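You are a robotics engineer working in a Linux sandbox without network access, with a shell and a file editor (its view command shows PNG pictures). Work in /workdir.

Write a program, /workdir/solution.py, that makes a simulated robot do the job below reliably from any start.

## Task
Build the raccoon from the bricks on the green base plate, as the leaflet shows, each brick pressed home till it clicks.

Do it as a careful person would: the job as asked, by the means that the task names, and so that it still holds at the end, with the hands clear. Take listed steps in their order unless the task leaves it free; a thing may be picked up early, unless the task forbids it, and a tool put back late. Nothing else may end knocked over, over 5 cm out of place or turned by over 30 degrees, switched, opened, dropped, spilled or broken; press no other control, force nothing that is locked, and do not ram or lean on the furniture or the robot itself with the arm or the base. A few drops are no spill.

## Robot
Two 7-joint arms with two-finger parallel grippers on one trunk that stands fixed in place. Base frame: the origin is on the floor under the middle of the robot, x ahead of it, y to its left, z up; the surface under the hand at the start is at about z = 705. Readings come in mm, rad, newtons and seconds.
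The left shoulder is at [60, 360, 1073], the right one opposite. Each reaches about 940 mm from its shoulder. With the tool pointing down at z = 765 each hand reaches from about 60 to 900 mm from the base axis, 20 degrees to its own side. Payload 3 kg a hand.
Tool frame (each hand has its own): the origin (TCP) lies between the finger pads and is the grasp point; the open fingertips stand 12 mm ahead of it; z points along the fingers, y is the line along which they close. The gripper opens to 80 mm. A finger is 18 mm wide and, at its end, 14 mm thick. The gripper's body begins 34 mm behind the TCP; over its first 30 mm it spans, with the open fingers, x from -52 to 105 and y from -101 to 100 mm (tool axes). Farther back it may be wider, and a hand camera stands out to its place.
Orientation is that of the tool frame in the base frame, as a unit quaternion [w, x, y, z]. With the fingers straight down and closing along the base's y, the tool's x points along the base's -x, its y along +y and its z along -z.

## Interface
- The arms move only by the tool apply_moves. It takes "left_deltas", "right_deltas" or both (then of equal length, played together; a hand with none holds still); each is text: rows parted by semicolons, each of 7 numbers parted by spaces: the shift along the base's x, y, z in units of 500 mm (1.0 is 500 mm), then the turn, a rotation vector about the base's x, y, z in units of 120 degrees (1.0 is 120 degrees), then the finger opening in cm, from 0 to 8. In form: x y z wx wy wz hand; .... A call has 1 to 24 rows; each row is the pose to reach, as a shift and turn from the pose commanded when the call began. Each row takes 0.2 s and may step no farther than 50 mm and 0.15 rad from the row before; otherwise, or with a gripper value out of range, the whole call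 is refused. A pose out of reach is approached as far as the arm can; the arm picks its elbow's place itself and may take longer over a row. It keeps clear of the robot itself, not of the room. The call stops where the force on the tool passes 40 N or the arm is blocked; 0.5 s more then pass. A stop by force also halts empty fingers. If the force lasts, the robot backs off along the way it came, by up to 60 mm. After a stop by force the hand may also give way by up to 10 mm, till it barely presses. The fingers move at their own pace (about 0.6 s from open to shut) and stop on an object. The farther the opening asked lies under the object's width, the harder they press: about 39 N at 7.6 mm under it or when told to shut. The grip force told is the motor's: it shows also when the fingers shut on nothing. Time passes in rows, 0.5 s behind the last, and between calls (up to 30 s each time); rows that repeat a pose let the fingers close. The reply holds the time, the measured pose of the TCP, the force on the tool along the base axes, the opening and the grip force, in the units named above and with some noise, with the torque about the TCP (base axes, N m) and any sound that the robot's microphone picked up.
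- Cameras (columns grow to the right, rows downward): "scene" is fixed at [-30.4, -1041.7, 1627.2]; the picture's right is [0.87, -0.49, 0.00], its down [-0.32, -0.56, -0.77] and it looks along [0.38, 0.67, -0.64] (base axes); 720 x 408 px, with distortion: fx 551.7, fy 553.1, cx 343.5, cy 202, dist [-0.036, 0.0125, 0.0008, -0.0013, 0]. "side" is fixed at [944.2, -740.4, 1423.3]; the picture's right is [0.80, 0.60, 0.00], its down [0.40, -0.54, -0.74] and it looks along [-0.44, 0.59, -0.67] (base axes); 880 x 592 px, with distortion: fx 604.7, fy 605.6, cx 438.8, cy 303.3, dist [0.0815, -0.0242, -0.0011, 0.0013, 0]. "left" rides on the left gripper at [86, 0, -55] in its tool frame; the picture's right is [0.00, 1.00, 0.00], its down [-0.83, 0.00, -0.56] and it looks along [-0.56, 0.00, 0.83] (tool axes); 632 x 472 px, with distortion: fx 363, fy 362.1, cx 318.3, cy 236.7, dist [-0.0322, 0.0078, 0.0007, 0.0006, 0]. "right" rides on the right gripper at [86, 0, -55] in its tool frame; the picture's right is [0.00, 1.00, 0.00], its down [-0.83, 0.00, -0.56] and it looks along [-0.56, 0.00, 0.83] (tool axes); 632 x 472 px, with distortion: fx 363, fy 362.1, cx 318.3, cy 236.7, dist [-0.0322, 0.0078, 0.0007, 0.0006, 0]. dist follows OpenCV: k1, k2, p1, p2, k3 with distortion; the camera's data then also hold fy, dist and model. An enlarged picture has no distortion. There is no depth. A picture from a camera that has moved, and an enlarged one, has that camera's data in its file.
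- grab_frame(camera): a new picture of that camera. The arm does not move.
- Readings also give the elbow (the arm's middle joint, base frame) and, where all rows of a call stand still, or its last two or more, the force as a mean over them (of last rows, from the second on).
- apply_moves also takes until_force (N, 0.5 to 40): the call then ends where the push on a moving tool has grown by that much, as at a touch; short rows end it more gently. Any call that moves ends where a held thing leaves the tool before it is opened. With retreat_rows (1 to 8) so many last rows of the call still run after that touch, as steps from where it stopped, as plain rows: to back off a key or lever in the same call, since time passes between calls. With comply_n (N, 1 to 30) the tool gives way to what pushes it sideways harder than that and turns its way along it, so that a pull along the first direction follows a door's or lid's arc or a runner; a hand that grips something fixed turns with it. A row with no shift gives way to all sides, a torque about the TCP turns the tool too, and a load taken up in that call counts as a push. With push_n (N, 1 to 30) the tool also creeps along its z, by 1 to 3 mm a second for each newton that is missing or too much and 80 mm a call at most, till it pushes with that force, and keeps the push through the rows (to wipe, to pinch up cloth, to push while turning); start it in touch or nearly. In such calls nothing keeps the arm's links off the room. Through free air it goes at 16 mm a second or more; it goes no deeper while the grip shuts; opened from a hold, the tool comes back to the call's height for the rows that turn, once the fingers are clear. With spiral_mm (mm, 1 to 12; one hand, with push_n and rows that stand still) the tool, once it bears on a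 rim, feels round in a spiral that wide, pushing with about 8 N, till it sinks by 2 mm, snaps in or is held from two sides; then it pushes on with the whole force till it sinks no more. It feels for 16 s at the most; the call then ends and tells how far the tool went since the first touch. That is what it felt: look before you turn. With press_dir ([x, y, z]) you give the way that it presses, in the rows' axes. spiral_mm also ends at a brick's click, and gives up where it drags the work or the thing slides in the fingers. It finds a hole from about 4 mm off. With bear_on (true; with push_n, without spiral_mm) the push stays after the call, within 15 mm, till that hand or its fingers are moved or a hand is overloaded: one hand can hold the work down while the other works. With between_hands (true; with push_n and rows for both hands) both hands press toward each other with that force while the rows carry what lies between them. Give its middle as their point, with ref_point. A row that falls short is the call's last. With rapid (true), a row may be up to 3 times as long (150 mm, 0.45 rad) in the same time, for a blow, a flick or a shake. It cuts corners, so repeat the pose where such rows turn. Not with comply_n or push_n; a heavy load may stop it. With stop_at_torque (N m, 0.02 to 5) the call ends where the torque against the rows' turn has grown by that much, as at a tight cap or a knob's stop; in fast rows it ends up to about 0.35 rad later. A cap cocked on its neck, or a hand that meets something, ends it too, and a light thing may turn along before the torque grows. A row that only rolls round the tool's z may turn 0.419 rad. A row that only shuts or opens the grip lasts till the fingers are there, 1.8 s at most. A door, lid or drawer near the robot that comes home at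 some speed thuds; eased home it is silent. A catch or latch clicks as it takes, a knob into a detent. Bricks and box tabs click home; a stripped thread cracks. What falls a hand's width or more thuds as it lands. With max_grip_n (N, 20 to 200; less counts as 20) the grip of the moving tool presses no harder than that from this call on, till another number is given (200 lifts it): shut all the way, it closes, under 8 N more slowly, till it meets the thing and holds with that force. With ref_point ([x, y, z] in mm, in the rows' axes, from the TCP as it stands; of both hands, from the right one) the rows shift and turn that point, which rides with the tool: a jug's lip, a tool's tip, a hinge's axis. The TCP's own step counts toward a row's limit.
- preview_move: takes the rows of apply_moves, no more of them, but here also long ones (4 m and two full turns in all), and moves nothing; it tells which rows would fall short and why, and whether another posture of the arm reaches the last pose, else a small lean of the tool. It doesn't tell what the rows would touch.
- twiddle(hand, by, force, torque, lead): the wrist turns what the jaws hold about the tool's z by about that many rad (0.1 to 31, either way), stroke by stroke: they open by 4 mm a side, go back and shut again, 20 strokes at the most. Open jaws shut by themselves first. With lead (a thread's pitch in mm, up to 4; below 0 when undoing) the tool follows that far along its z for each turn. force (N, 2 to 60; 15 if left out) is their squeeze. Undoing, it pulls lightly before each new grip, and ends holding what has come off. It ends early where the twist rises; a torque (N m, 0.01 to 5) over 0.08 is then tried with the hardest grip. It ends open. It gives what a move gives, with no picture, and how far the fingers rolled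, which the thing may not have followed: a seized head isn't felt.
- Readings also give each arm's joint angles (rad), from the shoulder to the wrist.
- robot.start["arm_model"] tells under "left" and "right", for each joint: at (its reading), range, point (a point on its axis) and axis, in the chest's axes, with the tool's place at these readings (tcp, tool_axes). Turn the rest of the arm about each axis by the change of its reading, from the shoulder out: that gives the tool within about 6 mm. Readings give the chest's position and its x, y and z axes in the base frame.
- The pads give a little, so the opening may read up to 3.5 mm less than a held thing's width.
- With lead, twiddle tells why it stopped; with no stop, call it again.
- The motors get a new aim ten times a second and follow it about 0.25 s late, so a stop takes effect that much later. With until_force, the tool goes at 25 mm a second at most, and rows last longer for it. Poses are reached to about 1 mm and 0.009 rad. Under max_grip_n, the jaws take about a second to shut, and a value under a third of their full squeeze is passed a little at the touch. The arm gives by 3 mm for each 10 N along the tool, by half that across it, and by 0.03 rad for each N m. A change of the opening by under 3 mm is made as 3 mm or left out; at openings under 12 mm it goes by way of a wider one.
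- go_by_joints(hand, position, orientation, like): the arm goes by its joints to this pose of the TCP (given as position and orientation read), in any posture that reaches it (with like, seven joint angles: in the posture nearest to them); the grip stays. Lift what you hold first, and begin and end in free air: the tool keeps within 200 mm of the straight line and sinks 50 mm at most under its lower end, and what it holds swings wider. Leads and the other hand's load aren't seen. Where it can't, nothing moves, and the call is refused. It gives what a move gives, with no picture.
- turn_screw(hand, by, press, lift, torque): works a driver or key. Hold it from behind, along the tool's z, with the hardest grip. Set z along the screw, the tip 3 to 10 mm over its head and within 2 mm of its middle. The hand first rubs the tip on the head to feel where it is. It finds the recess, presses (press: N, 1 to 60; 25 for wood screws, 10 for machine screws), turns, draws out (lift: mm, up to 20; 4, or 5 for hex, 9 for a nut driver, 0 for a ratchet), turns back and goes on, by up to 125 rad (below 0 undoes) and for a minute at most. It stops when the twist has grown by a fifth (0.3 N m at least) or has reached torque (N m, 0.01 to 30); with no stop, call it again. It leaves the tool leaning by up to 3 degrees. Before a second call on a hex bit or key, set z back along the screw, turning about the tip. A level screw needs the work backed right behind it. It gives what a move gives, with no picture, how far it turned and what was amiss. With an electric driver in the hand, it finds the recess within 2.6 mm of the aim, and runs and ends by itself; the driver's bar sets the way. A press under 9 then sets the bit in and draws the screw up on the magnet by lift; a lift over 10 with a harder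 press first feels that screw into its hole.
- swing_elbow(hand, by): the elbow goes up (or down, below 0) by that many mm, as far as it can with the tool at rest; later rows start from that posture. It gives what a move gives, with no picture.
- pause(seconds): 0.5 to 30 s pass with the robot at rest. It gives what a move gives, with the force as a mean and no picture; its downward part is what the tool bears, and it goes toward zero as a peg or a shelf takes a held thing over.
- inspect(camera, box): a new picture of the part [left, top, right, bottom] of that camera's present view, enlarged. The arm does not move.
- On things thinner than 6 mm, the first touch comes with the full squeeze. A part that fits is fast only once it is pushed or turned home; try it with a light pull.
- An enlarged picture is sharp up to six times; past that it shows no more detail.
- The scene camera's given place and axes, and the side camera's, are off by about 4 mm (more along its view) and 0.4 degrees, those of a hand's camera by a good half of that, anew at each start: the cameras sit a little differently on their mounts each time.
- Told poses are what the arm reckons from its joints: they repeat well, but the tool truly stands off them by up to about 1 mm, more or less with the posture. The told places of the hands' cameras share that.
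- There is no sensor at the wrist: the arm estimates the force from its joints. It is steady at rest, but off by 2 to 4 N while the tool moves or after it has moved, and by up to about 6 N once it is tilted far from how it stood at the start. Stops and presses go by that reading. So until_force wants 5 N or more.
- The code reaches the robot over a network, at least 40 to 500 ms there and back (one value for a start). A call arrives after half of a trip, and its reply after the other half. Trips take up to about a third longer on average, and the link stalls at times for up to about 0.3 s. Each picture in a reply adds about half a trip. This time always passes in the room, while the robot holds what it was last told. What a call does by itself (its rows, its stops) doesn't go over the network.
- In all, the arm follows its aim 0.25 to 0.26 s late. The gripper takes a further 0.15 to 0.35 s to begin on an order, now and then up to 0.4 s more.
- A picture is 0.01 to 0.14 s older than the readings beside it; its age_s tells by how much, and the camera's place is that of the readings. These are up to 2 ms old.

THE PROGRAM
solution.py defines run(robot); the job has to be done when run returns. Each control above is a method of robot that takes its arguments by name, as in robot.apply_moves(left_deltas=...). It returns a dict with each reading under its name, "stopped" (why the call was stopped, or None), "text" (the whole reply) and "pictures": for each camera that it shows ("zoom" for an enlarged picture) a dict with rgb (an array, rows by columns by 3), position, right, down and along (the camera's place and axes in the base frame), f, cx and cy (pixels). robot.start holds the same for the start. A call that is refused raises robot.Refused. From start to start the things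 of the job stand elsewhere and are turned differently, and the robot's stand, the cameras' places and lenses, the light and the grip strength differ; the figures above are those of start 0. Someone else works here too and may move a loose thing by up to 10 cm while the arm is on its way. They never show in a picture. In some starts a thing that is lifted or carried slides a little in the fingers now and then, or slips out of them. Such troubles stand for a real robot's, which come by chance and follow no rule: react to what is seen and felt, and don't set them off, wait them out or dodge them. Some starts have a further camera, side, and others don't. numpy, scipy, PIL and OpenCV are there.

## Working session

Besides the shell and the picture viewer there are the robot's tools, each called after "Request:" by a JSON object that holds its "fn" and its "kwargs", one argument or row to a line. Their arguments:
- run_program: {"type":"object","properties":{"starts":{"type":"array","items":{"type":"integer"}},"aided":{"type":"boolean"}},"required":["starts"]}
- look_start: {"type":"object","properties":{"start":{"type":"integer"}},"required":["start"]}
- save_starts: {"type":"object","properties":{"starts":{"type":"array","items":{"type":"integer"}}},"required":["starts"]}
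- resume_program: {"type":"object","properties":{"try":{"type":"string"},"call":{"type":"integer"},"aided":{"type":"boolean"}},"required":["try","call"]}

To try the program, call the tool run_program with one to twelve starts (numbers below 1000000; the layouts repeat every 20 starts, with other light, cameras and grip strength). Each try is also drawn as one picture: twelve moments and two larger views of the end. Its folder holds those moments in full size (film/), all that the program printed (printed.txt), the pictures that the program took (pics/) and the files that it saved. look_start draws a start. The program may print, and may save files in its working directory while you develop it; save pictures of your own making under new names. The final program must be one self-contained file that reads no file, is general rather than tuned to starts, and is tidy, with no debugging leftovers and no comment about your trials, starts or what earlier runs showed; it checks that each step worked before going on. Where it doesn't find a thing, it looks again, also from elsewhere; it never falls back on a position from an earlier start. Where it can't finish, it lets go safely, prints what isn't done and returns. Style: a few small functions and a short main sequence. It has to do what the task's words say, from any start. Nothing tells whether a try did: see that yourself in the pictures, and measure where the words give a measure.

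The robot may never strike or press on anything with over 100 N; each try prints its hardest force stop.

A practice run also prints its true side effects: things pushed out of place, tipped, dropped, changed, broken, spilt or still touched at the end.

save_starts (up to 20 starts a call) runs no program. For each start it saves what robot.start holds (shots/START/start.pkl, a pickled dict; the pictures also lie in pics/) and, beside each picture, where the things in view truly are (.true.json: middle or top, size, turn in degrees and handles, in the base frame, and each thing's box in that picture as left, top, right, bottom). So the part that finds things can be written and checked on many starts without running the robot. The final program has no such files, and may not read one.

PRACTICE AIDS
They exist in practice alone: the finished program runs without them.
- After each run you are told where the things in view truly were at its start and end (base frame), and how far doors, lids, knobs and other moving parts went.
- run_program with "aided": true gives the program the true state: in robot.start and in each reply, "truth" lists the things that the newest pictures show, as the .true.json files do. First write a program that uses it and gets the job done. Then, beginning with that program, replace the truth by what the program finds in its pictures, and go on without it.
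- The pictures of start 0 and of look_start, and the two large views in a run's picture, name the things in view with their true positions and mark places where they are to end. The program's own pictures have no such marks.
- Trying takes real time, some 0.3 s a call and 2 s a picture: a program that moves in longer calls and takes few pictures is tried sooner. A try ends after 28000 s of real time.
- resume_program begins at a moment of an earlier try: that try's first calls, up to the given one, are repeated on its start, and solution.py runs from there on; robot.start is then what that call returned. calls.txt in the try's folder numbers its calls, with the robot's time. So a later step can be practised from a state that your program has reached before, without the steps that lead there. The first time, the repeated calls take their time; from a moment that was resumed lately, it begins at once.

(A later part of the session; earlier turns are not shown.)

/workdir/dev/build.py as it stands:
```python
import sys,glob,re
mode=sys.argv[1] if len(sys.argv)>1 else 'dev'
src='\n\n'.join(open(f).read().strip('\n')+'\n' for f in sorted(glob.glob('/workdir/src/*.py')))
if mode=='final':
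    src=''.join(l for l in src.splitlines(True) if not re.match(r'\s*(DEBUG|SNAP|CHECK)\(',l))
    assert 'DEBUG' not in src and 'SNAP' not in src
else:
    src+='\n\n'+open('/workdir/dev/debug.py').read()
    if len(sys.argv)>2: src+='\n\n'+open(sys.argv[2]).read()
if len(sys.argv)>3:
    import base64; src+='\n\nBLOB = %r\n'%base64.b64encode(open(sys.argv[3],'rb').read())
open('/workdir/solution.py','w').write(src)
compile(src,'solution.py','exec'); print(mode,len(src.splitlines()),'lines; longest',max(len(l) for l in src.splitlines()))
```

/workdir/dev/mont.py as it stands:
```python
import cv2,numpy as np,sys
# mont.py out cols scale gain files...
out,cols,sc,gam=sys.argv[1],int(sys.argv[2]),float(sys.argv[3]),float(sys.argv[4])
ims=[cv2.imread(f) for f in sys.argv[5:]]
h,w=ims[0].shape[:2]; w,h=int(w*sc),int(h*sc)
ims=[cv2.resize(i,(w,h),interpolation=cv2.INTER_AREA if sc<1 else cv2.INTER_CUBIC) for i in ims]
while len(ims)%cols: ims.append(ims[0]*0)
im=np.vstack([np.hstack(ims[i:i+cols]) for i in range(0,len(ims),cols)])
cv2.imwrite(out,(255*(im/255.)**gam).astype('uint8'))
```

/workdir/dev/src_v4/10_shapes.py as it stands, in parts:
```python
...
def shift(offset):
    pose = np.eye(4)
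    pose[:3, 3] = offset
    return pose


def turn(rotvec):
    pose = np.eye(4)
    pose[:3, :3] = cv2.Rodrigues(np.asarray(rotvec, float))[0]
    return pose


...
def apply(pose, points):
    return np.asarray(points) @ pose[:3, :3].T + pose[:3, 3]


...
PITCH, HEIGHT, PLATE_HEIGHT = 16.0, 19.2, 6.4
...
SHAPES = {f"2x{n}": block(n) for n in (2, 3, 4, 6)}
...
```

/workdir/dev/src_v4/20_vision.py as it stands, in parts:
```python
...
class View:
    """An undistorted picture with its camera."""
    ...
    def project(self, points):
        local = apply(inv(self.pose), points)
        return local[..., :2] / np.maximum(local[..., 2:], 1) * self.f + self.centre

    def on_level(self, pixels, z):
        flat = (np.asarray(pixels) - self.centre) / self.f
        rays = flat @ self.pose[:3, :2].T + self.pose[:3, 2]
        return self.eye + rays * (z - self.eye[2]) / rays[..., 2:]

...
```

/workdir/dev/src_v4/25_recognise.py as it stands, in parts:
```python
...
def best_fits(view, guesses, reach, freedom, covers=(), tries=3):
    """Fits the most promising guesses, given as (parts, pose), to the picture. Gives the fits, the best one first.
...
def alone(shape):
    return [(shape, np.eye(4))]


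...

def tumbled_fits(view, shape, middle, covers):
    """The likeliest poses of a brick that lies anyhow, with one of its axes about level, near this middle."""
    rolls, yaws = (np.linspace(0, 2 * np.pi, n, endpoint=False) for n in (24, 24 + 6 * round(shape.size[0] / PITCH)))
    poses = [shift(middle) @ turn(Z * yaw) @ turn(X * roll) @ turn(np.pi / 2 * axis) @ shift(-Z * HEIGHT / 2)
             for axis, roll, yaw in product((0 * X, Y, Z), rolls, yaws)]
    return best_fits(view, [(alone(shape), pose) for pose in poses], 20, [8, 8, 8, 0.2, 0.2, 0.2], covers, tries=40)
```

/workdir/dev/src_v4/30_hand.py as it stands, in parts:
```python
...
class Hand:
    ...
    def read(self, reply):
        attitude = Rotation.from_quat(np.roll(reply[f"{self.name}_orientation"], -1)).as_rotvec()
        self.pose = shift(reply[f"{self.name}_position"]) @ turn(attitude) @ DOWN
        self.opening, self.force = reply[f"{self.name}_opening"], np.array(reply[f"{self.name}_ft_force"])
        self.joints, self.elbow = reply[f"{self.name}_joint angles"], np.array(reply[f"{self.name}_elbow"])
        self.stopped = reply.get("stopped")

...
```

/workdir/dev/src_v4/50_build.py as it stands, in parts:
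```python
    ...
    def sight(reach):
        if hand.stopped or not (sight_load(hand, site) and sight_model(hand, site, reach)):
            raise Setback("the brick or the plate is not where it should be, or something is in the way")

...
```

```bash
cd /workdir && cat src/50_build.py; cat dev/debug.py | head -150
```

```text
# ---------------------------------------------------------------- choosing how to take a brick

GRIP_HEIGHT, GRIP_OPENING = 20.5, 42.0
Plan = namedtuple("Plan", "cost hand brick grip opening goal")  # grip: the hand's pose on the brick


def strain(hand, pose):
    """How awkward a pose is for an arm."""
    reach = norm(hand.outward(pose))
    return ((hand.wrist(pose) / 2) ** 4 + ((reach - 450) / 250) ** 4
            + 10 * (reach < 235) + 5 * (hand.side * pose[1, 3] < -300))


def building_plans(hands, site, step):
    """Every way to take a brick for a step and set it in its place."""
    seat, twins = site.pose @ step.pose, {"slope": 1, "2x2": 4}.get(step.kind, 2)
    goals = [seat @ turn(Z * 2 * np.pi * twin / twins) for twin in range(twins)]
    sides, middle = range(1 + (step.kind == "2x2")), 3 * (step.kind == "slope")
    built = site.obstacles(seat)
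    for brick in site.suitable(step):
        around = site.obstacles(brick.pose, brick)
        for goal, side, flip, along, opening in product(goals, sides, (0, np.pi), (0, -3, 3, -6, 6), (GRIP_OPENING, 37)):
            grip = turn(Z * side * np.pi / 2) @ shift([middle + along, 0, GRIP_HEIGHT]) @ turn(Z * flip)
            room = min(clearance(brick.pose @ grip, opening, around), clearance(goal @ grip, 32, built))
            cost = max(0, 3 - room) * 2 + abs(along) / 2 + (GRIP_OPENING - opening) / 2
            for hand in hands if room > 0.5 else ():
                effort = strain(hand, brick.pose @ grip) + strain(hand, goal @ grip)
                yield Plan(cost + effort, hand, brick, grip, opening, goal)


def rolling(up):
    """How far to turn a brick about the fingers' line of closing so that it comes to rest upright, or nearer to that.

    up is where its studs point, in the axes of an upright hand.
    """
    tilt = (np.arctan2(-up[0], up[2]) + 0.5) % (2 * np.pi) - 0.5 if abs(up[1]) < 0.7 else np.pi
    return min(max(tilt - 0.5, min(tilt, 0.7)), 1.55)


def loose_grips(site, brick):
    """Ways to take a brick from above however it lies, as (cost, grip, opening, the hand's lean to lay it down)."""
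    shape, around, slope = SHAPES[brick.kind], site.obstacles(brick.pose, brick), brick.kind == "slope"
    for axis, sign in product(range(int(slope and abs(brick.pose[2, 1]) < 0.7), 3), (1, -1)):
        across = sign * brick.pose[:3, axis]
        frame = shift(apply(brick.pose, Z * HEIGHT / 2 + X * 6 * slope))
        frame[:3, :3] = np.column_stack([unit(np.cross(across, Z)), across, unit(Z - across[2] * across)])
        points, up = apply(inv(frame) @ brick.pose, shape.hull), brick.pose[:3, 2] @ frame[:3, :3]
        (back, right, bottom), (front, left, top), roll = points.min(0), points.max(0), rolling(up)
        if abs(across[2]) > 0.4 or left - right > 66:
            continue
        amiss = np.arccos(np.clip(apply(turn(Y * roll), up)[2], -1, 1))
        for along, depth, lean, spare in product(np.linspace(-1, 1, 5), (8, 3, -0.5, -4), (0, -0.3, 0.45), (10, 5)):
            pose = frame @ shift([along * (min(front, -back) - 8), (left + right) / 2, top - depth]) @ turn(Y * lean)
            room = clearance(pose, left - right + spare, around)
            if top - depth > bottom + 17 + 5 * abs(lean) and room > -3 and -0.35 < lean + roll < 1.45:
                cost = abs(along) + (8 - depth + 10 - spare) / 3 + 3 * abs(lean) + 2 * (axis == 2) + 8 * abs(across[2])
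                yield (cost + 4 * max(0, 3 - room) + 6 * amiss + 2 * abs(lean + roll),
                       inv(brick.pose) @ pose, left - right + spare, lean + roll)


def resting_places(site, shape, grip, opening, lean):
    """Poses from which a hand that leans so may let a brick go in a tray, each with a cost."""
    plan_view = cKDTree(site.obstacles(site.pose, radius=np.inf)[:, :2])
    spots = [(a + b) / 2 for a, b in combinations_with_replacement(site.spots, 2) if norm(a - b) < 200]
    for spot in sorted(spots, key=lambda spot: -plan_view.query(spot[:2])[0])[:24]:
        around = site.obstacles(shift(spot), radius=290)
        off_middle = norm(spot - np.mean([other for other in site.spots if norm(other - spot) < 250], 0))
        for quarter in range(4) if lean < 0.5 else [np.sign(site.pose[1, 3] - spot[1])]:  # a low wrist stays in known room
            attitude = turn(Z * quarter * np.pi / 2) @ turn(Y * lean)
            points = apply(attitude @ inv(grip), shape.edges.points)
            pose = shift(spot - [*points[:, :2].mean(0), points[:, 2].min() + 4]) @ attitude
            room = plan_view.query(points[:, :2] + pose[:2, 3])[0].min()
            lowest = max(0, site.table() + 20 - apply(pose, BULGES)[:, 2].min())
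            for drop in lowest + np.array([0, 8, 16, 24] if lean > 0.5 else [0]):
                if room > 4 and clearance(shift(Z * drop) @ pose, opening, around) > 2:
                    yield max(0, 26 - room) / 3 + off_middle / 30 + drop / 6, shift(Z * drop) @ pose
                    break


def clearing_plans(hands, site, brick):
    """Ways to lift a brick out of a bad place and lay it down in a better one, turning it toward upright."""
    options = list(loose_grips(site, brick))
    for hand in hands:
        grips = [(cost + strain(hand, brick.pose @ grip), grip, *rest) for cost, grip, *rest in options]
        for cost, grip, opening, lean in sorted(grips, key=lambda option: option[0])[:24]:
            for more, pose in resting_places(site, SHAPES[brick.kind], grip, opening, lean):
                yield Plan(cost + more + strain(hand, pose), hand, brick, grip, opening, pose @ inv(grip))


def choose(hands, site, plans):
    """The cheapest plan that the arms can carry out, or None. Poses much like a refused one are not asked for again."""
    refused = []
    for plan in sorted(plans, key=lambda plan: plan.cost):
        hand, ends = plan.hand, (plan.brick.pose @ plan.grip, plan.goal @ plan.grip)
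        marks = [np.r_[100 * hand.side, end[:3, 3] / 20, end[:3, 0] * 5] for end in ends]
        if len(refused) > 20 or any(norm(mark - other) < 1.5 for mark, other in product(marks, refused)):
            continue
        way_in = way_up(hand, site, shift(Z * 30) @ ends[0])[1]
        if clearance(way_in, plan.opening, site.obstacles(way_in)) > 5:
            make_way(hands[hand is hands[0]], site, *ends)
            failed = [mark for mark, end in zip(marks, ends) if not reachable(hand, site, end)]
            DEBUG("NOTE refused", hand.name, failed) if failed else DEBUG("plan", plan.brick.kind, hand.name, "cost %.1f" % plan.cost, plan.grip[:3, 3], plan.opening, "wrist", np.degrees([hand.wrist(end) for end in ends]), "r %.0f" % norm(hand.outward(ends[0])), "refused", len(refused))
            if not failed:
                return plan
            refused += failed


# ---------------------------------------------------------------- handling bricks

def take(site, plan):
    """Looks at the plan's brick from close by and grips it."""
    hand, brick, shape = plan.hand, plan.brick, SHAPES[plan.brick.kind]
    stray = brick.shade is None
    if not travel(hand, site, brick.pose @ plan.grip @ shift(Z * 34), grip=plan.opening) and hand.stopped:
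        raise Setback("the hand met something on its way")
    site.loose = [other for other in site.loose if other is not brick]
    view = hand.look(corners([(shape, brick.pose)], 14))
    tilt, covers = 0.03 if stray else 0.003, hand.covers() + site.parts()[1:]
    fit = locate(view, [(alone(shape), brick.pose)], 7, [5, 5, 3, tilt, tilt, 0.1], covers)
    DEBUG("  hover q %.2f" % fit.quality, to_six(inv(brick.pose) @ fit.pose) * DEG, "z %.1f" % fit.pose[2, 3])
    SNAP("hover", view, [(shape, fit.pose)], covers)
    if fit.quality < (GOOD_FIT if stray else CLOSE_FIT):
        site.doubts.append(brick.pose[:3, 3])
        raise Setback("the brick is not where it was seen")
    goal = fit.pose @ plan.grip
    hand.move(goal @ shift(Z * 22))
    if not hand.move(goal, stride=3, until_force=9):
        tips = product((-6, 0, 6), np.outer((-1, 1), plan.opening / 2 + np.array([4, 8, 12])).ravel(), [-11.5])
        site.bumps.append(apply(hand.pose, list(tips)))
        raise Setback("the fingers met something beside the brick")
    hand.move(grip=0)
    if abs(hand.opening + 0.8 - np.ptp(shape.hull @ plan.grip[:3, 1])) > (6 if stray else 2.5):
        raise Setback("the fingers missed the brick")
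    hand.load, site.bumps, site.doubts = [(shape, inv(hand.camera) @ inv(plan.grip))], [], []


def let_go(hand, opening, rise):
    hand.load = []
    hand.move(shift(-0.3 * np.clip(hand.force[2], 0, 7) * Z) @ hand.pose, pressing=True)
    hand.move(grip=opening, pressing=True)
    hand.move(shift(Z * rise) @ hand.aim, pressing=True)


def lay_down(hand, site, pose):
    """Lowers the held brick until it touches or the hand is at this pose, and lets go."""
    travel(hand, site, shift(Z * 30) @ pose)
    hand.move(pose, stride=3, until_force=7)
    DEBUG("NOTE laid", hand.name, hand.pose[:3, 3], "lean %.2f" % np.arccos(hand.pose[2, 2]), "short", (hand.pose - pose)[2, 3], "drop %.0f" % (apply(hand.pose @ hand.held(), hand.load[0][0].hull)[:, 2].min() - 711), "up", (hand.pose @ hand.held())[2, :3], np.array(hand.joints))
    let_go(hand, hand.opening + 8, 30)
    site.last_seen = hand.pose[:2, 3]


def move_aside(hands, site, bricks):
    """Moves one of these bricks to a roomy place."""
    plan = choose(hands, site, [plan for brick in bricks for plan in clearing_plans(hands, site, brick)])
    if plan is None:
        raise Setback("the brick cannot be reached")
    take(site, plan)
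    plan.hand.move(shift(Z * 30) @ plan.hand.aim)
    lay_down(plan.hand, site, plan.goal @ plan.grip)


# ---------------------------------------------------------------- building

ENTERED, HOME = 3.8, 1.6  # heights over its seat under which a brick is sliding onto the studs, and is down
NUDGES = [(0, 0), (0, 0), (0.5, 0), (-0.5, 0), (0, 0.4), (0, -0.4), (0.9, 0), (-0.9, 0), (0, 0)]


def sight_load(hand, site):
    """Measures how the brick sits between the fingers. Tells whether it is seen there."""
    shape, pose, covers = hand.load[0][0], hand.pose @ hand.held(), hand.fingers() + site.parts()
    view = hand.look(corners([(shape, pose)], 9))
    for tilts, slips in (([0], [0]), (np.arange(-0.5, 0.51, 0.07), (-6, -3, 0, 3, 6))):
        guesses = [(alone(shape), hand.pose @ shift(Z * slip) @ turn(Y * tilt) @ hand.held())
                   for tilt, slip in product(tilts, slips)]
        fit = locate(view, guesses, 8, [4, 2, 4, 0.005, 0.1, 0.005], covers, tries=6)
        DEBUG("  load q %.2f" % fit.quality, "moved", to_six(inv(pose) @ fit.pose) * DEG) if fit.quality < 0.7 or norm(to_six(inv(pose) @ fit.pose) * DEG) > 2 else 0
        if fit.quality > CLOSE_FIT:
            break
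    SNAP("load", view, [(shape, fit.pose)], covers)
    held = inv(hand.pose) @ fit.pose
    if len(shape.studs) <= 4 and abs(held[0, 2]) < 0.03:  # on a short brick so small a tilt cannot be told from none
        held[:3, :3] = turn(-Y * held[0, 2])[:3, :3] @ held[:3, :3]
    if fit.quality > FAIR_FIT:
        hand.load = [(shape, inv(hand.camera) @ held)]
    return fit.quality > FAIR_FIT


def sight_model(hand, site, reach):
    """Measures where the plate stands. Gives the picture, or None if it is not near where it was."""
    view, fit = fit_plate(hand, site, [site.pose], reach)
    if fit:
        DEBUG("  plate moved", to_six(inv(site.pose) @ fit.pose) * DEG) if norm(to_six(inv(site.pose) @ fit.pose) * DEG) > 5 else 0
        site.pose = fit.pose
        return view


def press(hand, force, done):
    """Pushes down in small steps until done() or the force is reached. Tells whether done()."""
    start, inward = hand.aim, -unit(hand.outward(hand.pose))
    for depth in np.arange(1, 16) * 1.3:
        if done() or hand.stopped or hand.force[2] > force:
            break
        pose = shift(0.04 * hand.force[2] * inward - depth * Z) @ start  # under load the arm yields outward
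        hand.move(pose, pose, pressing=True)
        DEBUG("    press F", hand.force, hand.sounds[-1], "op", hand.opening)
    return done()


def over_seat(hand, site, step, height, aside=0.0, nudge=(0, 0)):
    """The hand's pose that holds its brick over the step's place."""
    return site.pose @ shift([aside, 0, height]) @ step.pose @ inv(hand.held()) @ shift([*nudge, 0])


def approach(hand, site, step):
    """Brings the held brick to just above its studs, by eye, coming in beside its neighbour."""
    def sight(reach):
        if hand.stopped or not (sight_load(hand, site) and sight_model(hand, site, reach)):
            raise Setback("the brick or the plate is not where it should be, or something is in the way")

    CHECK("carry", hand, site, over_seat(hand, site, step, 60))
    travel(hand, site, over_seat(hand, site, step, 60))
    sight(8)
    hand.move(*[over_seat(hand, site, step, height, 3) for height in (30, 11, 11)], stride=5, until_force=10)
    sight(4)
    hand.move(over_seat(hand, site, step, 6.5, 2), over_seat(hand, site, step, 6.5))


def set_down(hand, site, step):
    """Feels for the studs with the held brick, and presses it onto them."""
    def gap():
        return (hand.pose @ hand.held() - site.pose @ step.pose)[2, 3]

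    def done():
        return gap() < (HOME if hand.clicks() > clicks else -2)

    clicks = hand.clicks()
    for nudge in NUDGES:
        hand.move(*[over_seat(hand, site, step, 6.5, 0, nudge)] * 2, pressing=True)
        hand.move(*[over_seat(hand, site, step, -1, 0, nudge)] * 2, stride=1.5, pressing=True)
        DEBUG("    touch F", hand.force, hand.sounds[-1])
        if press(hand, 13, done) and hand.clicks() > clicks:
            return
        sight_load(hand, site)
        sight_model(hand, site, 4)
        DEBUG("  PROBE", step.colour, step.kind, nudge, to_six(inv(site.pose @ step.pose) @ hand.pose @ hand.held()) * DEG, "F", hand.force, "held", to_six(hand.held())[:3])
        if gap() < ENTERED:
            press(hand, 27, done)
            return
    raise Setback("the brick does not find its studs")


def height_over_seat(hand, site):
    """Looks at the newest brick of the model, if need be from afar. Gives how high it stands over its seat."""
    for again in (False, True):
        if again:
            find_plate(hand, site)
        view = sight_model(hand, site, 8)
        if view:
            *rest, (shape, seat) = site.parts()
            covers = rest + hand.covers()
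            motion, quality, _ = align(view, [(shape, seat)], seat, [1, 1, 3, 0.005, 0.005, 0.02], covers, 2)
            off = to_six(inv(seat) @ motion @ seat)
            DEBUG("  VERIFY q %.2f" % quality, off * DEG, "clicks", hand.clicks())
            SNAP("verify", view, [(shape, motion @ seat)], covers)
            if quality > FAIR_FIT and norm(off[:2]) < 2.5:
                return off[2]
    raise Setback("the brick is not on its studs")


def press_with_fingertips(hand, site):
    """Presses the newest brick of the model with shut fingers."""
    shape, pose = site.parts()[-1]
    top, clicks = apply(pose, shape.studs.mean(0) * [0.6, 1, 1]) + Z * (STUD_HEIGHT + 12), hand.clicks()
    touch = shift(top) @ turn(Z * heading(hand.aim))
    travel(hand, site, shift(Z * 30) @ touch, grip=0)
    hand.move(shift(Z * 5) @ touch)
    press(hand, 31, lambda: hand.clicks() > clicks)
    DEBUG("  HARD fingertips", hand.clicks() > clicks, "F", hand.force, "z %.1f" % (hand.pose - touch)[2, 3])
    hand.move(shift(Z * 66) @ touch)
    hand.move(grip=GRIP_OPENING)


def make_sure(hand, site, clicks):
    """Checks by ear and eye that the newest brick is home, and presses it again if it is not."""
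    for presses in range(4):
        if height_over_seat(hand, site) < HOME and (hand.clicks() > clicks or presses >= 2):  # a click may be missed
            return
        press_with_fingertips(hand, site)
    raise Setback("the brick does not go home")


def build_in(site, plan, step):
    hand, clicks = plan.hand, plan.hand.clicks()
    take(site, plan)
    as_in_leaflet = inv(plan.goal) @ site.pose @ step.pose
    hand.load = [(shape, place @ as_in_leaflet) for shape, place in hand.load]
    approach(hand, site, step)
    set_down(hand, site, step)
    DEBUG("  SEATED", step.colour, step.kind, hand.clicks() > clicks, "F", hand.force, "held", to_six(hand.held())[:3], "flip", np.sign(hand.held()[0, 0]))
    let_go(hand, GRIP_OPENING, 70)
    site.built.append((SHAPES[step.kind], step.pose))
    try:
        make_sure(hand, site, clicks)
    except Setback:
        site.built.pop()
        raise
    site.todo.pop(0)


# ---------------------------------------------------------------- the job

def free_hand(hand, site):
    """Lays down the brick that a hand holds, or opens its fingers if they are shut."""
    if hand.load:
        places = resting_places(site, hand.load[0][0], inv(hand.held()), GRIP_OPENING, 0)
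        poses = [pose for _, pose in sorted(places, key=lambda place: place[0] + strain(hand, place[1]))]
        lay_down(hand, site, next((pose for pose in poses[:10] if reachable(hand, site, pose)), poses[0]))
    elif hand.grip == 0:
        hand.move(grip=max(GRIP_OPENING, hand.opening + 8))


def recover(hands, site):
    """After a setback: notes where it happened, frees the hand and finds the plate anew."""
    hand = max(hands, key=lambda hand: hand.last_move)
    site.last_seen = hand.pose[:2, 3]
    free_hand(hand, site)
    find_plate(hand, site)


def add_brick(hands, site, step):
    """Builds a step's brick in, first setting right what hinders that, and recovering from setbacks."""
    shaken = False
    for _ in range(14):
        CHECK("save")
        try:
            if shaken:
                recover(hands, site)
            shaken, stray = False, search(hands, site, step.kind)
            if not stray and not site.suitable(step):
                raise Hopeless(f"no {step.colour} {step.kind} brick was found")
            plan = None if stray else choose(hands, site, building_plans(hands, site, step))
            if plan:
                return build_in(site, plan, step)
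            move_aside(hands, site, [stray] if stray else site.suitable(step))
        except Setback as setback:
            DEBUG("SETBACK", setback)
            print(f"Setback with the {step.colour} {step.kind} brick: {setback}.")
            shaken = True
    raise Hopeless(f"the {step.colour} {step.kind} brick could not be built in")


def get_ready(hands, site):
    make_way(hands[1], site)
    find_plate(hands[0], site)
    for hand in hands:
        if not any(calibrate(hand, site) for _ in range(3)):
            raise Hopeless("the hand's camera does not make out the plate")
        make_way(hand, site)
    take_stock(hands, site)


def run(robot):
    sounds, site = [], Site()
    hands = [Hand(robot, name, sounds) for name in ("left", "right")]
    CHECK("start", robot, hands, site)
    try:
        get_ready(hands, site)
        for step in RACCOON:
            add_brick(hands, site, step)
        print("The raccoon is built.")
    except (Setback, Hopeless) as reason:
        print(f"Not done: {reason}. Not built in:", ", ".join(f"{step.colour} {step.kind}" for step in site.todo))
    for hand, action in product(hands, (free_hand, make_way)):
        with suppress(Setback):
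            action(hand, site)
    CHECK("end", robot, site)
# ================= development only
import os, time, pickle
np.set_printoptions(precision=2, suppress=True, linewidth=220)
_S = dict(n=0, t=0.0, truth=None, robot=None, reply=None)
_VERBOSE = 2


def DEBUG(*args):
    with open("log.txt", "a") as f:
        print("[%5.1f #%d]" % (_S["t"], _S.get("calls", 0)), *args, file=f)


def SNAP(tag, view, parts, covers=(), mask=None):
    _S["n"] += 1
    im = np.ascontiguousarray((255 * (view.rgb[..., ::-1] / 255) ** .65).astype("uint8"))
    if mask is not None:
        im[mask] = im[mask] // 2 + np.uint8([127, 0, 127])
    if parts:
        e = visible_edges(view, parts, covers)
        if len(e.points):
            _, _, q = match_edges(view, e, max(.9, .25 * view.scale(e.points.mean(0))))
            for p, qq in zip(view.project(e.points), q):
                cv2.circle(im, tuple(int(v * 16) for v in p), 14, (0, 255, 255) if qq > .4 else (0, 0, 255), -1, cv2.LINE_AA, 4)
    cv2.putText(im, "%d %s t=%.0f" % (_S["n"], tag, _S["t"]), (5, 25), 0, .8, (255, 0, 0), 2)
    cv2.imwrite("s%03d_c%d_%s.jpg" % (_S["n"], _S.get("calls", 0), tag), im, [cv2.IMWRITE_JPEG_QUALITY, 80])


def _pack(v):
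    return dict(rgb=v.rgb.astype("uint8"), position=v.pose[:3, 3], right=v.pose[:3, 0], down=v.pose[:3, 1], along=v.pose[:3, 2], f=v.f, cx=v.centre[0] + .5, cy=v.centre[1] + .5)


def _spy(robot):
    for name in ("apply_moves", "inspect", "preview_move", "pause", "go_by_joints", "swing_elbow"):
        def wrapped(_f=getattr(robot, name), _n=name, **kw):
            try:
                r = _f(**kw)
            except robot.Refused as e:
                DEBUG("NOTE REFUSED", _n, str(e)[:200]); raise
            _S["t"] = r.get("time", _S["t"]); _S["reply"] = r; _S["calls"] = _S.get("calls", 0) + 1
            if r.get("heard") and _n != "apply_moves": DEBUG("heard in", _n, r.get("heard"))
            if r.get("truth"): _S["truth"] = r["truth"]
            return r
        try:
            setattr(robot, name, wrapped)
        except Exception as e:
            print("cannot wrap", name, e)


def CHECK(what, *a):
    if what == "start":
        _spy(a[0]); _S["truth0"] = a[0].start.get("truth"); _S["t0"] = time.time(); _S["hands"], _S["site"] = a[1:3]
    elif what == "save":
        hands, site = _S["hands"], _S["site"]
        name = {id(v): k for k, v in SHAPES.items()}
        d = dict(calls=_S.get("calls", 0), hands=[dict(aim=h.aim, grip=h.grip, load=[(name[id(s)], p) for s, p in h.load], camera=h.camera, mount_error=h.mount_error,
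                 first=dict(position=h.lens.told[:3, 3], right=h.lens.told[:3, 0], down=h.lens.told[:3, 1], along=h.lens.told[:3, 2], f=h.lens.f, cx=h.lens.centre[0], cy=h.lens.centre[1], size=h.lens.size)) for h in hands],
                 pose=site.pose, done=len(RACCOON) - len(site.todo), loose=[tuple(b) for b in site.loose], spots=site.spots, bumps=site.bumps, last_seen=site.last_seen)
        pickle.dump(d, open("state_%d.pkl" % d["calls"], "wb"))
    elif what == "carry":
        if "provoke" in globals(): provoke(*a)
    elif what == "stray":
        v, point, site, kind, fits, covers = a
        d = dict(first=_pack(v), point=point, pose=site.pose, done=len(site.built) - 1, loose=[tuple(b) for b in site.loose], lacks=[kind], n=_S.get("calls"), truth=_S["truth"])
        _S["k"] = _S.get("k", 0) + 1
        if _S["k"] < 40: pickle.dump(d, open("stray_%d_%d.pkl" % (d["n"], _S["k"]), "wb"))
        SNAP("stray", v, [(SHAPES[kind], fits[0].pose)] if fits else [], covers)
    elif what == "experiment":
        if "experiment" in globals(): experiment(*a)
    elif what == "move":
        hand, goal, miss, arrived, options = a
        r = _S["reply"] or {}
        off = np.cross(unit(hand.outward(hand.pose)), hand.elbow - hand.shoulder)[2]
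        with open("posture.txt", "a") as f: print(_S.get("calls", 0), hand.name, hand.pose[:3, 3].round(), "wrist %.0f" % np.degrees(hand.wrist(hand.pose)), "off %.0f" % off, hand.elbow.round(), np.array(hand.joints), file=f)
        if not arrived or r.get("stopped") or r.get("heard") not in (None, "click"):
            extra = [l for l in r.get("text", "").split("\n") if not l.startswith(("left_", "right_", "chest", "time", "truth", "left joints", "right joints")) and len(l) < 400]
            DEBUG("  move #%d" % _S.get("calls", 0), hand.name, "goal", goal[:3, 3], "miss", miss * [1, 1, 1, 57.3, 57.3, 57.3], "F", hand.force, "op", hand.opening, options, extra)
    elif what == "brick":
        b = a[0]
        T = [t for t in _S["truth0"] or [] if "brick" in t["name"]]
        if T:
            t = min(T, key=lambda t: norm(np.array(t["centre"][:2]) - b.pose[:2, 3]))
            DEBUG("   ", b.kind, "shade %.2f" % b.shade, "<->", t["name"], b.pose[:3, 3] - [*t["centre"][:2], t["foot_top_z"][0]])
    elif what == "end":
        DEBUG("END todo", len(a[1].todo), "calls", _S.get("calls"), "real %.0f" % (time.time() - _S["t0"]), "cpu %.0f" % time.process_time())


def _restore(robot, blob):
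    import base64
    d = pickle.loads(base64.b64decode(blob))
    hands, sounds = [], []
    for name, h in zip(("left", "right"), d["hands"]):
        hand = Hand.__new__(Hand)
        hand.robot, hand.name, hand.side = robot, name, 1 if name == "left" else -1
        hand.shoulder = np.array([60, 360 * hand.side, 1073.])
        hand.read(robot.start); hand.sounds = sounds; hand.last_move = 0
        hand.aim, hand.grip, hand.camera, hand.mount_error = h["aim"], h["grip"], h["camera"], h["mount_error"]
        hand.load = [(SHAPES[k], p) for k, p in h["load"]]
        hand.lens = View(dict(h["first"], rgb=np.zeros((*h["first"]["size"][::-1], 3))))
        hands.append(hand)
    site = Site()
    site.spots, site.bumps = d.get("spots", [b[1][:3, 3] for b in d["loose"]]), d.get("bumps", []); site.last_seen = d.get("last_seen")
    site.pose = d["pose"]; site.loose = [Brick(*b) for b in d["loose"]]
    site.built += [(SHAPES[s.kind], s.pose) for s in RACCOON[:d["done"]]]; site.todo = list(RACCOON[d["done"]:])
    CHECK("start", robot, hands, site); _S["calls"] = d["calls"]
    return hands, site


DEG = np.array([1, 1, 1, 57.3, 57.3, 57.3])
```

```bash
cd /workdir && ls runs/026_start2/*.pkl | tr '\n' ' '; cat dev/go_on.py dev/drops.py; ls dev/t2*.py; cat dev/t24.py
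```

```text
runs/026_start2/state_126.pkl runs/026_start2/state_153.pkl runs/026_start2/state_183.pkl runs/026_start2/state_210.pkl runs/026_start2/state_224.pkl runs/026_start2/state_266.pkl runs/026_start2/state_293.pkl runs/026_start2/state_321.pkl runs/026_start2/state_337.pkl runs/026_start2/state_386.pkl runs/026_start2/state_402.pkl runs/026_start2/state_445.pkl runs/026_start2/state_475.pkl runs/026_start2/state_522.pkl runs/026_start2/state_536.pkl runs/026_start2/state_577.pkl runs/026_start2/state_68.pkl runs/026_start2/state_95.pkl runs/026_start2/stray_423_1.pkl runs/026_start2/stray_456_2.pkl runs/026_start2/stray_554_3.pkl runs/026_start2/stray_587_4.pkl runs/026_start2/stray_594_5.pkl runs/026_start2/stray_602_6.pkl runs/026_start2/stray_610_7.pkl runs/026_start2/stray_625_10.pkl runs/026_start2/stray_625_11.pkl runs/026_start2/stray_625_12.pkl runs/026_start2/stray_625_13.pkl runs/026_start2/stray_625_14.pkl runs/026_start2/stray_625_8.pkl runs/026_start2/stray_625_9.pkl runs/026_start2/stray_636_15.pkl runs/026_start2/stray_636_16.pkl runs/026_start2/stray_636_17.pkl runs/026_start2/stray_636_18.pkl runs/026_start2/stray_654_19.pkl runs/026_start2/stray_654_20.pkl runs/026_start2/stray_654_21.pkl runs/026_start2/stray_654_22.pkl def run(robot):
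    hands, site = _restore(robot, BLOB)
    for h in hands:
        h.last_move = int(h.grip == 0)
    try:
        if any(h.grip == 0 for h in hands): recover(hands, site)
        for step in list(site.todo):
            add_brick(hands, site, step)
    except (Setback, Hopeless) as reason:
        print("Not done", reason)
    for hand, action in product(hands, (free_hand, make_way)):
        with suppress(Setback):
            action(hand, site)
    CHECK("end", robot, site)
def provoke(hand, site, goal):
    rng = _S.setdefault("rng", np.random.default_rng(int(site.pose[0, 3] * 1000)))
    todo = _S.setdefault("drops", set(rng.choice(14, 4, replace=False).tolist()))
    k = len(site.built) - 1
    if k not in todo: return
    todo.discard(k)
    hand.move(*way_up(hand, site, hand.aim))
    poses = hand.path([*way_up(hand, site, goal)[::-1], goal], 45, 0.14)[-22:] if 0 else hand.path([way_up(hand, site, goal)[-1], goal], 45, 0.14)[:22]
    i = int(rng.integers(0, len(poses)))
    rows = hand.rows(poses)[hand.name + "_deltas"].split(";")
    rows = [r if j < i else r.rsplit(" ", 1)[0] + " 4.0" for j, r in enumerate(rows)] 
    hand.read(hand.call("apply_moves", **{hand.name + "_deltas": ";".join(rows + rows[-1:] * 2)}))
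    hand.aim = hand.pose
    DEBUG("NOTE PROVOKED", k, RACCOON[k].kind, "row", i, "of", len(poses), poses[i][:3, 3])
    where = poses[min(i + 2, len(poses) - 1)]
    load, hand.load = hand.load, []
    hand.move(where, grip=0)
    hand.load = load
dev/t2.py
dev/t20.py
dev/t21.py
dev/t22.py
dev/t23.py
dev/t24.py
exec(open('/workdir/dev/vt.py').read())
F=sorted(glob.glob('/workdir/runs/021_*/stray_*.pkl'),key=lambda f:(f.split('/')[-2],int(f.split('_')[-1][:-4])))
for i in (1,14,15,16,30,32,34,35,36,38,41,13,17,18,2,7,0):
    d=pickle.load(open(F[i],'rb')); v=View(d['first']); out=[]
    for k in ('2x2','slope','2x4'):
        f=tumbled_fits(v,SHAPES[k],[d['point']+4*Z],[])[0]
        out.append("%s %.0f q%.2f low %.0f"%(k,f.score,f.quality,apply(f.pose,SHAPES[k].hull)[:,2].min()-705))
    b=locate; seen=[]
    def DEBUG(*a): seen.append(a[1:3])
    recognise(v,d['point']-14*Z)
    print(i,out,'| upright',seen)
```

```bash
cd /workdir && cat dev/vt.py; python3 dev/mont.py dev/a.jpg 3 0.6 1 $(ls runs/026_start2/s*_c587_* runs/026_start2/s*_c594_* runs/026_start2/s*_c602_* runs/026_start2/s*_c586_* runs/026_start2/s*_c456_*  2>/dev/null); ls runs/026_start2/s*_c58*
```

```text
import sys,glob,pickle,json,time
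for f in sorted(glob.glob('/workdir/src/[12]*.py')): exec(open(f).read())
np.set_printoptions(precision=2,suppress=True,linewidth=200)
def undist(p):
    if 'dist' not in p: return p
    K=np.array([[p['f'],0,p['cx']],[0,p['fy'],p['cy']],[0,0,1]]); K2=K.copy(); K2[1,1]=p['f']
    m=cv2.initUndistortRectifyMap(K,np.array(p['dist'],float),None,K2,(632,472),cv2.CV_32FC1)
    return dict(p,rgb=cv2.remap(p['rgb'],*m,cv2.INTER_CUBIC,borderMode=cv2.BORDER_REPLICATE))
def loadpic(f):
    p=json.load(open(f[:-4]+'.json')); p['rgb']=cv2.imread(f)[...,::-1]; return undist(p)
def truth(s):
    T={}
    for f in glob.glob(f'/workdir/shots/{s%20}/pics/*.true.json'):
        for t in json.load(open(f))['things']: T[(t['name'],tuple(t['centre']))]=t
    return list(T.values())
def kind(t):
    n=t['name']
    return 'slope' if 'sloped' in n else '2x%d'%dict(two=2,three=3,four=4,six=6)[n.split()[1].split('-')[2]]
def tpose(t): return shift([*t['centre'][:2],t['foot_top_z'][0]])@turn(Z*np.radians(t['yaw']))
def draw(view,parts,covers=(),k=2,crop=None,size=None):
    im=np.ascontiguousarray((255*(view.rgb[...,::-1]/255)**.65).astype('uint8')); im=cv2.resize(im,None,fx=k,fy=k,interpolation=cv2.INTER_CUBIC)
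    e=visible_edges(view,parts,covers)
    if len(e.points)==0: return im if size is None else cv2.resize(im,size)
    px=(view.project(e.points)+.5)*k-.5
    _,_,q=match_edges(view,e,max(.9,.25*view.scale(e.points.mean(0))))
    for p,qq in zip(px,q): cv2.circle(im,tuple(int(v*16) for v in p),20,(0,255,255) if qq>.4 else (0,0,255),-1,cv2.LINE_AA,4)
    if crop:
        c=(px.min(0)+px.max(0))/2; r=np.ptp(px,axis=0).max()/2+crop
        im=cv2.getRectSubPix(im,(int(2*r),int(2*r)),tuple(c))
    return im if size is None else cv2.resize(im,size,interpolation=cv2.INTER_AREA)
def grid(ims,cols,f='/workdir/dev/a.jpg'):
    ims=list(ims)
    while len(ims)%cols: ims.append(ims[0]*0)
    cv2.imwrite(f,np.vstack([np.hstack(ims[i:i+cols]) for i in range(0,len(ims),cols)]))

LAST={}
def DEBUG(*a): pass
def SNAP(*a): pass
def CHECK(w,*a): LAST[w]=a
DEG=np.array([1,1,1,57.3,57.3,57.3])
runs/026_start2/s018_c58_wide.jpg
runs/026_start2/s161_c581_wide.jpg
runs/026_start2/s162_c582_recognise.jpg
runs/026_start2/s163_c583_recognise.jpg
runs/026_start2/s164_c584_recognise.jpg
runs/026_start2/s165_c585_recognise.jpg
runs/026_start2/s166_c586_recognise.jpg
runs/026_start2/s167_c587_stray.jpg
```

View /workdir/dev/a.jpg

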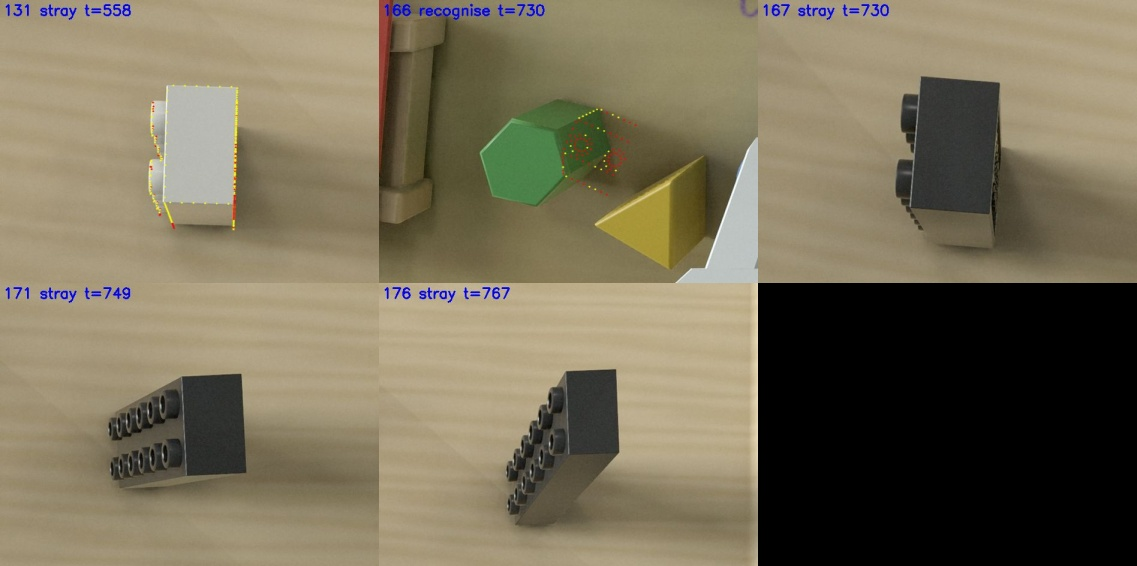

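```bash
cd /workdir && python3 - <<'E'
p='src/25_recognise.py'
s=open(p).read()
i=s.index('def tumbled_fits')
s=s[:i]+'''def tumbled_fits(view, shape, point, covers):
    """The likeliest poses of a brick that lies anyhow, with one of its axes about level.

    point is where its middle would be if it lay flat. One that stands taller has it higher up the line of sight.
    """
    rolls, yaws = (np.linspace(0, 2 * np.pi, n, endpoint=False) for n in (24, 24 + 6 * round(shape.size[0] / PITCH)))
    guesses = []
    for axis, roll in product((0 * X, Y, Z), rolls):
        attitude = turn(X * roll) @ turn(np.pi / 2 * axis) @ shift(-Z * HEIGHT / 2)
        rise = max(0, -apply(attitude, shape.hull)[:, 2].min() - PITCH)
        middle = view.on_level(view.project(point), point[2] + rise)
        guesses += [(alone(shape), shift(middle) @ turn(Z * yaw) @ attitude) for yaw in yaws]
    return best_fits(view, guesses, 20, [8, 8, 8, 0.2, 0.2, 0.2], covers, tries=40)
'''
open(p,'w').write(s)
E
cat > dev/t25.py <<'E'
exec(open('/workdir/dev/vt.py').read())
new=tumbled_fits
src=open('/workdir/dev/src_v4/25_recognise.py').read(); exec(src[src.index('def tumbled_fits'):]); old=tumbled_fits
F=sorted(glob.glob('/workdir/runs/02[456]_*/stray_*.pkl'),key=lambda f:(f.split('/')[-2],int(f.split('_')[-1][:-4])))
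for f in F:
    d=pickle.load(open(f,'rb'))
    if d['point'][2]>740 and 'start13' in f or ('026_start2' in f and int(f.split('_')[-1][:-4])>14): continue
    v=View(d['first']); k=d['lacks'][0]; out=[]
    for fn in (old,new):
        t=fn(v,SHAPES[k],d['point'],[])[0]
        out.append("%4.0f q%.2f low %4.0f up %s"%(t.score,t.quality,apply(t.pose,SHAPES[k].hull)[:,2].min()-705,t.pose[2,:3]))
    print(f[13:],k,' | '.join(out),flush=True)
E
python3 dev/t25.py
```

```text
/024_start3/stray_215_1.pkl 2x2  123 q0.90 low    2 up [-0.39  0.   -0.92] |  123 q0.90 low    2 up [-0.39  0.   -0.92]
/024_start3/stray_247_2.pkl 2x2   54 q0.72 low    9 up [ 0.98 -0.2   0.03] |   49 q0.71 low   12 up [ 0.99 -0.11  0.02]
/024_start4/stray_350_1.pkl 2x2  140 q0.90 low    5 up [-0.    0.28  0.96] |  140 q0.90 low    5 up [-0.    0.28  0.96]
/024_start4/stray_584_2.pkl slope   -9 q0.53 low   -6 up [-0.11 -0.95 -0.3 ] |   -9 q0.53 low   -4 up [-0.1  -0.95 -0.3 ]
/024_start4/stray_584_3.pkl slope   78 q0.81 low  124 up [-0.01 -0.01  1.  ] |   78 q0.81 low  124 up [-0.01 -0.01  1.  ]
/025_start4/stray_583_1.pkl slope   65 q0.81 low  123 up [-0.01 -0.03  1.  ] |   65 q0.81 low  123 up [-0.01 -0.03  1.  ]
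/026_start13/stray_253_1.pkl 2x2   33 q0.62 low   -5 up [ 0.   -0.96  0.29] |   31 q0.61 low   -4 up [ 0.   -0.96  0.29]
/026_start13/stray_277_10.pkl 2x2    7 q0.57 low    9 up [-1.    0.03  0.06] |   12 q0.58 low    5 up [-0.95  0.04 -0.3 ]
/026_start13/stray_381_19.pkl 2x2   16 q0.59 low   -9 up [-0.88 -0.08 -0.47] |   28 q0.63 low   -1 up [-0.05 -0.88 -0.47]
/026_start13/stray_464_28.pkl 2x2  -25 q0.48 low   12 up [1.   0.06 0.04] |  -25 q0.48 low   12 up [1.   0.06 0.04]
/026_start13/stray_495_37.pkl 2x2   22 q0.62 low   -4 up [ 0.01 -0.85 -0.53] |   27 q0.64 low   -3 up [-0.85 -0.02 -0.53]
/026_start13/stray_545_38.pkl 2x2   52 q0.67 low   -3 up [0.52 0.86 0.  ] |   33 q0.63 low   -4 up [ 0.88 -0.47  0.  ]
/026_start17/stray_132_1.pkl 2x3  135 q0.89 low    9 up [-0.01  0.01  1.  ] |  135 q0.89 low    9 up [-0.01  0.01  1.  ]
/026_start17/stray_636_2.pkl 2x6  284 q0.88 low   13 up [ 0.01 -0.    1.  ] |  284 q0.88 low   13 up [ 0.01 -0.    1.  ]
/026_start2/stray_423_1.pkl 2x4  175 q0.92 low    3 up [-0.   -0.01 -1.  ] |  176 q0.92 low    4 up [-0.   -0.01 -1.  ]
/026_start2/stray_456_2.pkl 2x4  127 q0.73 low    7 up [-1.    0.03  0.  ] |  119 q0.72 low   11 up [-1.    0.01 -0.  ]
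/026_start2/stray_554_3.pkl 2x6  194 q0.83 low    7 up [-0.01  0.04 -1.  ] |  194 q0.83 low    7 up [-0.01  0.04 -1.  ]
/026_start2/stray_587_4.pkl 2x6   98 q0.65 low  -35 up [-1.    0.01  0.  ] |  250 q0.81 low   13 up [1. 0. 0.]
/026_start2/stray_594_5.pkl 2x6   85 q0.65 low  -24 up [-0.96  0.02  0.28] |  260 q0.89 low    8 up [-1.  0.  0.]
/026_start2/stray_602_6.pkl 2x6    3 q0.55 low   -8 up [1.   0.   0.01] |  193 q0.79 low    8 up [ 1. -0.  0.]
/026_start2/stray_610_7.pkl 2x6   74 q0.65 low  -27 up [-0.96 -0.27 -0.  ] |  234 q0.86 low    8 up [-1.  0.  0.]
/026_start2/stray_625_8.pkl 2x6   -4 q0.54 low  -30 up [-0.86  0.51 -0.05] |   -6 q0.54 low   -8 up [ 0.05  0.87 -0.49]
/026_start2/stray_625_9.pkl 2x6  109 q0.67 low  -16 up [ 0.88 -0.47 -0.  ] |  313 q0.95 low    7 up [ 1. -0.  0.]
/026_start2/stray_625_10.pkl 2x6   46 q0.62 low  -36 up [-0.86  0.52  0.02] |   23 q0.58 low    0 up [ 0.87 -0.5   0.01]
/026_start2/stray_625_11.pkl 2x6   19 q0.58 low   61 up [ 0.95 -0.04 -0.3 ] |   18 q0.58 low   90 up [-0.95  0.01 -0.3 ]
/026_start2/stray_625_12.pkl 2x6   51 q0.60 low   55 up [-0.97 -0.   -0.24] |   71 q0.62 low   81 up [ 0.97 -0.03 -0.24]
/026_start2/stray_625_13.pkl 2x6   37 q0.60 low   49 up [-0.97  0.03  0.24] |   69 q0.63 low   80 up [ 0.97  0.05 -0.24]
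/026_start2/stray_625_14.pkl 2x6   14 q0.57 low   22 up [-0.7   0.71  0.05] |   62 q0.64 low   53 up [-0.96  0.03  0.27]
/026_start6/stray_276_1.pkl slope  136 q0.89 low    7 up [ 0.65  0.   -0.76] |  136 q0.89 low    7 up [ 0.65  0.   -0.76]
```

```bash
cd /workdir && python3 dev/build.py dev dev/go_on.py runs/026_start2/state_577.pkl && sed -n 574,580p runs/026_start2/calls.txt | cut -c1-150
```

```text
dev 1350 lines; longest 4666
574 721.6 s apply_moves
575 722.4 s apply_moves
576 723.9 s apply_moves
577 724.7 s apply_moves
578 724.7 s preview_move
579 726.1 s apply_moves
580 730.5 s apply_moves
```

Request:
{"fn": "resume_program", "kwargs": {
  "try": "026_start2",
  "call": 577,
  "aided": true
}}

```text
start 2: the program ran to its end; ended at 978 s after 234 calls; force stops 0; side effects: none; picture: runs/027_start2/film.png
truly, at the start (base frame, mm): light green base plate middle [453.0, -64.0, 710.0], turned 175.0 degrees; black two-by-three brick middle [471.0, 207.0, 723.0], turned 92.0 degrees; black two-by-three brick middle [413.0, -281.0, 723.0], turned -136.0 degrees; black two-by-two brick middle [548.0, -318.0, 723.0], turned -115.0 degrees; grey two-by-six brick middle [495.0, -286.0, 723.0], turned 89.0 degrees; white two-by-two brick middle [544.0, 143.0, 723.0], turned 86.0 degrees; white two-by-two brick middle [541.0, 317.0, 723.0], turned 87.0 degrees; grey two-by-two sloped brick middle [555.0, -255.0, 723.0], turned 63.0 degrees; grey two-by-two sloped brick middle [593.0, -404.0, 723.0], turned -113.0 degrees; black two-by-two sloped brick middle [399.0, 179.0, 723.0], turned 92.0 degrees; white two-by-four brick middle [469.0, 300.0, 723.0], turned -88.0 degrees; black two-by-six brick middle [400.0, 289.0, 723.0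], turned -90.0 degrees; grey two-by-four brick middle [539.0, 231.0, 723.0], turned 91.0 degrees; black two-by-two sloped brick middle [449.0, -533.0, 717.0], turned 59.0 degrees; black two-by-two sloped brick middle [472.0, -458.0, 723.0], turned -10.0 degrees; blue stacking ring middle [685.0, -270.0, 714.0], turned -90.0 degrees
truly, at the end (base frame, mm): light green base plate middle [461.0, -63.0, 710.0], turned 174.0 degrees; black two-by-three brick middle [476.0, -72.0, 723.0], turned 84.0 degrees; black two-by-three brick middle [413.0, -66.0, 723.0], turned -96.0 degrees; black two-by-two brick middle [509.0, -67.0, 723.0], turned -96.0 degrees; grey two-by-six brick middle [445.0, -61.0, 742.0], turned -6.0 degrees; white two-by-two brick middle [509.0, -67.0, 742.0], turned 175.0 degrees; white two-by-two brick middle [445.0, -61.0, 762.0], turned 174.0 degrees; grey two-by-two sloped brick middle [414.0, -58.0, 762.0], turned 174.0 degrees; grey two-by-two sloped brick middle [477.0, -64.0, 762.0], turned -6.0 degrees; black two-by-two sloped brick middle [462.0, 29.0, 717.0], turned 142.0 degrees; white two-by-four brick middle [445.0, -61.0, 781.0], turned -6.0 degrees; black two-by-six brick middle [446.0, -61.0, 800.0], turned 174.0 degrees; grey two-by-four brick middle [446.0, -60.0, 819.0], turned 174.0 degrees; black two-by-two sloped brick middle [509.0, -67.0, 762.0], turned 175.0 degrees; black two-by-two sloped brick middle [430.0, -59.0, 838.0], turned -6.0 degrees; wooden play tray middle [477.0, 219.0, 712.0], turned -90.0 degrees
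truly, parts that move: left birch drawer slides from 0 (shut) to 304 (open) mm: 0 at the start, 0 to 0 on the way, 0 at the end; middle birch drawer slides from 0 (shut) to 304 (open) mm: 0 at the start, 0 to 0 on the way, 0 at the end
Setback with the black slope brick: the brick cannot be reached.
Setback with the black slope brick: the brick cannot be reached.
Setback with the black slope brick: the brick cannot be reached.
Setback with the black slope brick: the brick cannot be reached.
Setback with the black slope brick: the brick cannot be reached.
Setback with the black slope brick: the brick cannot be reached.
Setback with the black slope brick: the brick cannot be reached.
Setback with the black slope brick: the brick cannot be reached.
Setback with the black slope brick: the brick cannot be reached.
Setback with the black slope brick: the brick cannot be reached.
Setback with the black slope brick: the brick cannot be reached.
Setback with the black slope brick: the brick cannot be reached.
Setback with the black slope brick: the brick cannot be reached.
Setback with the black slope brick: the brick cannot be reached.
Not done the black slope brick could not be built in
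```

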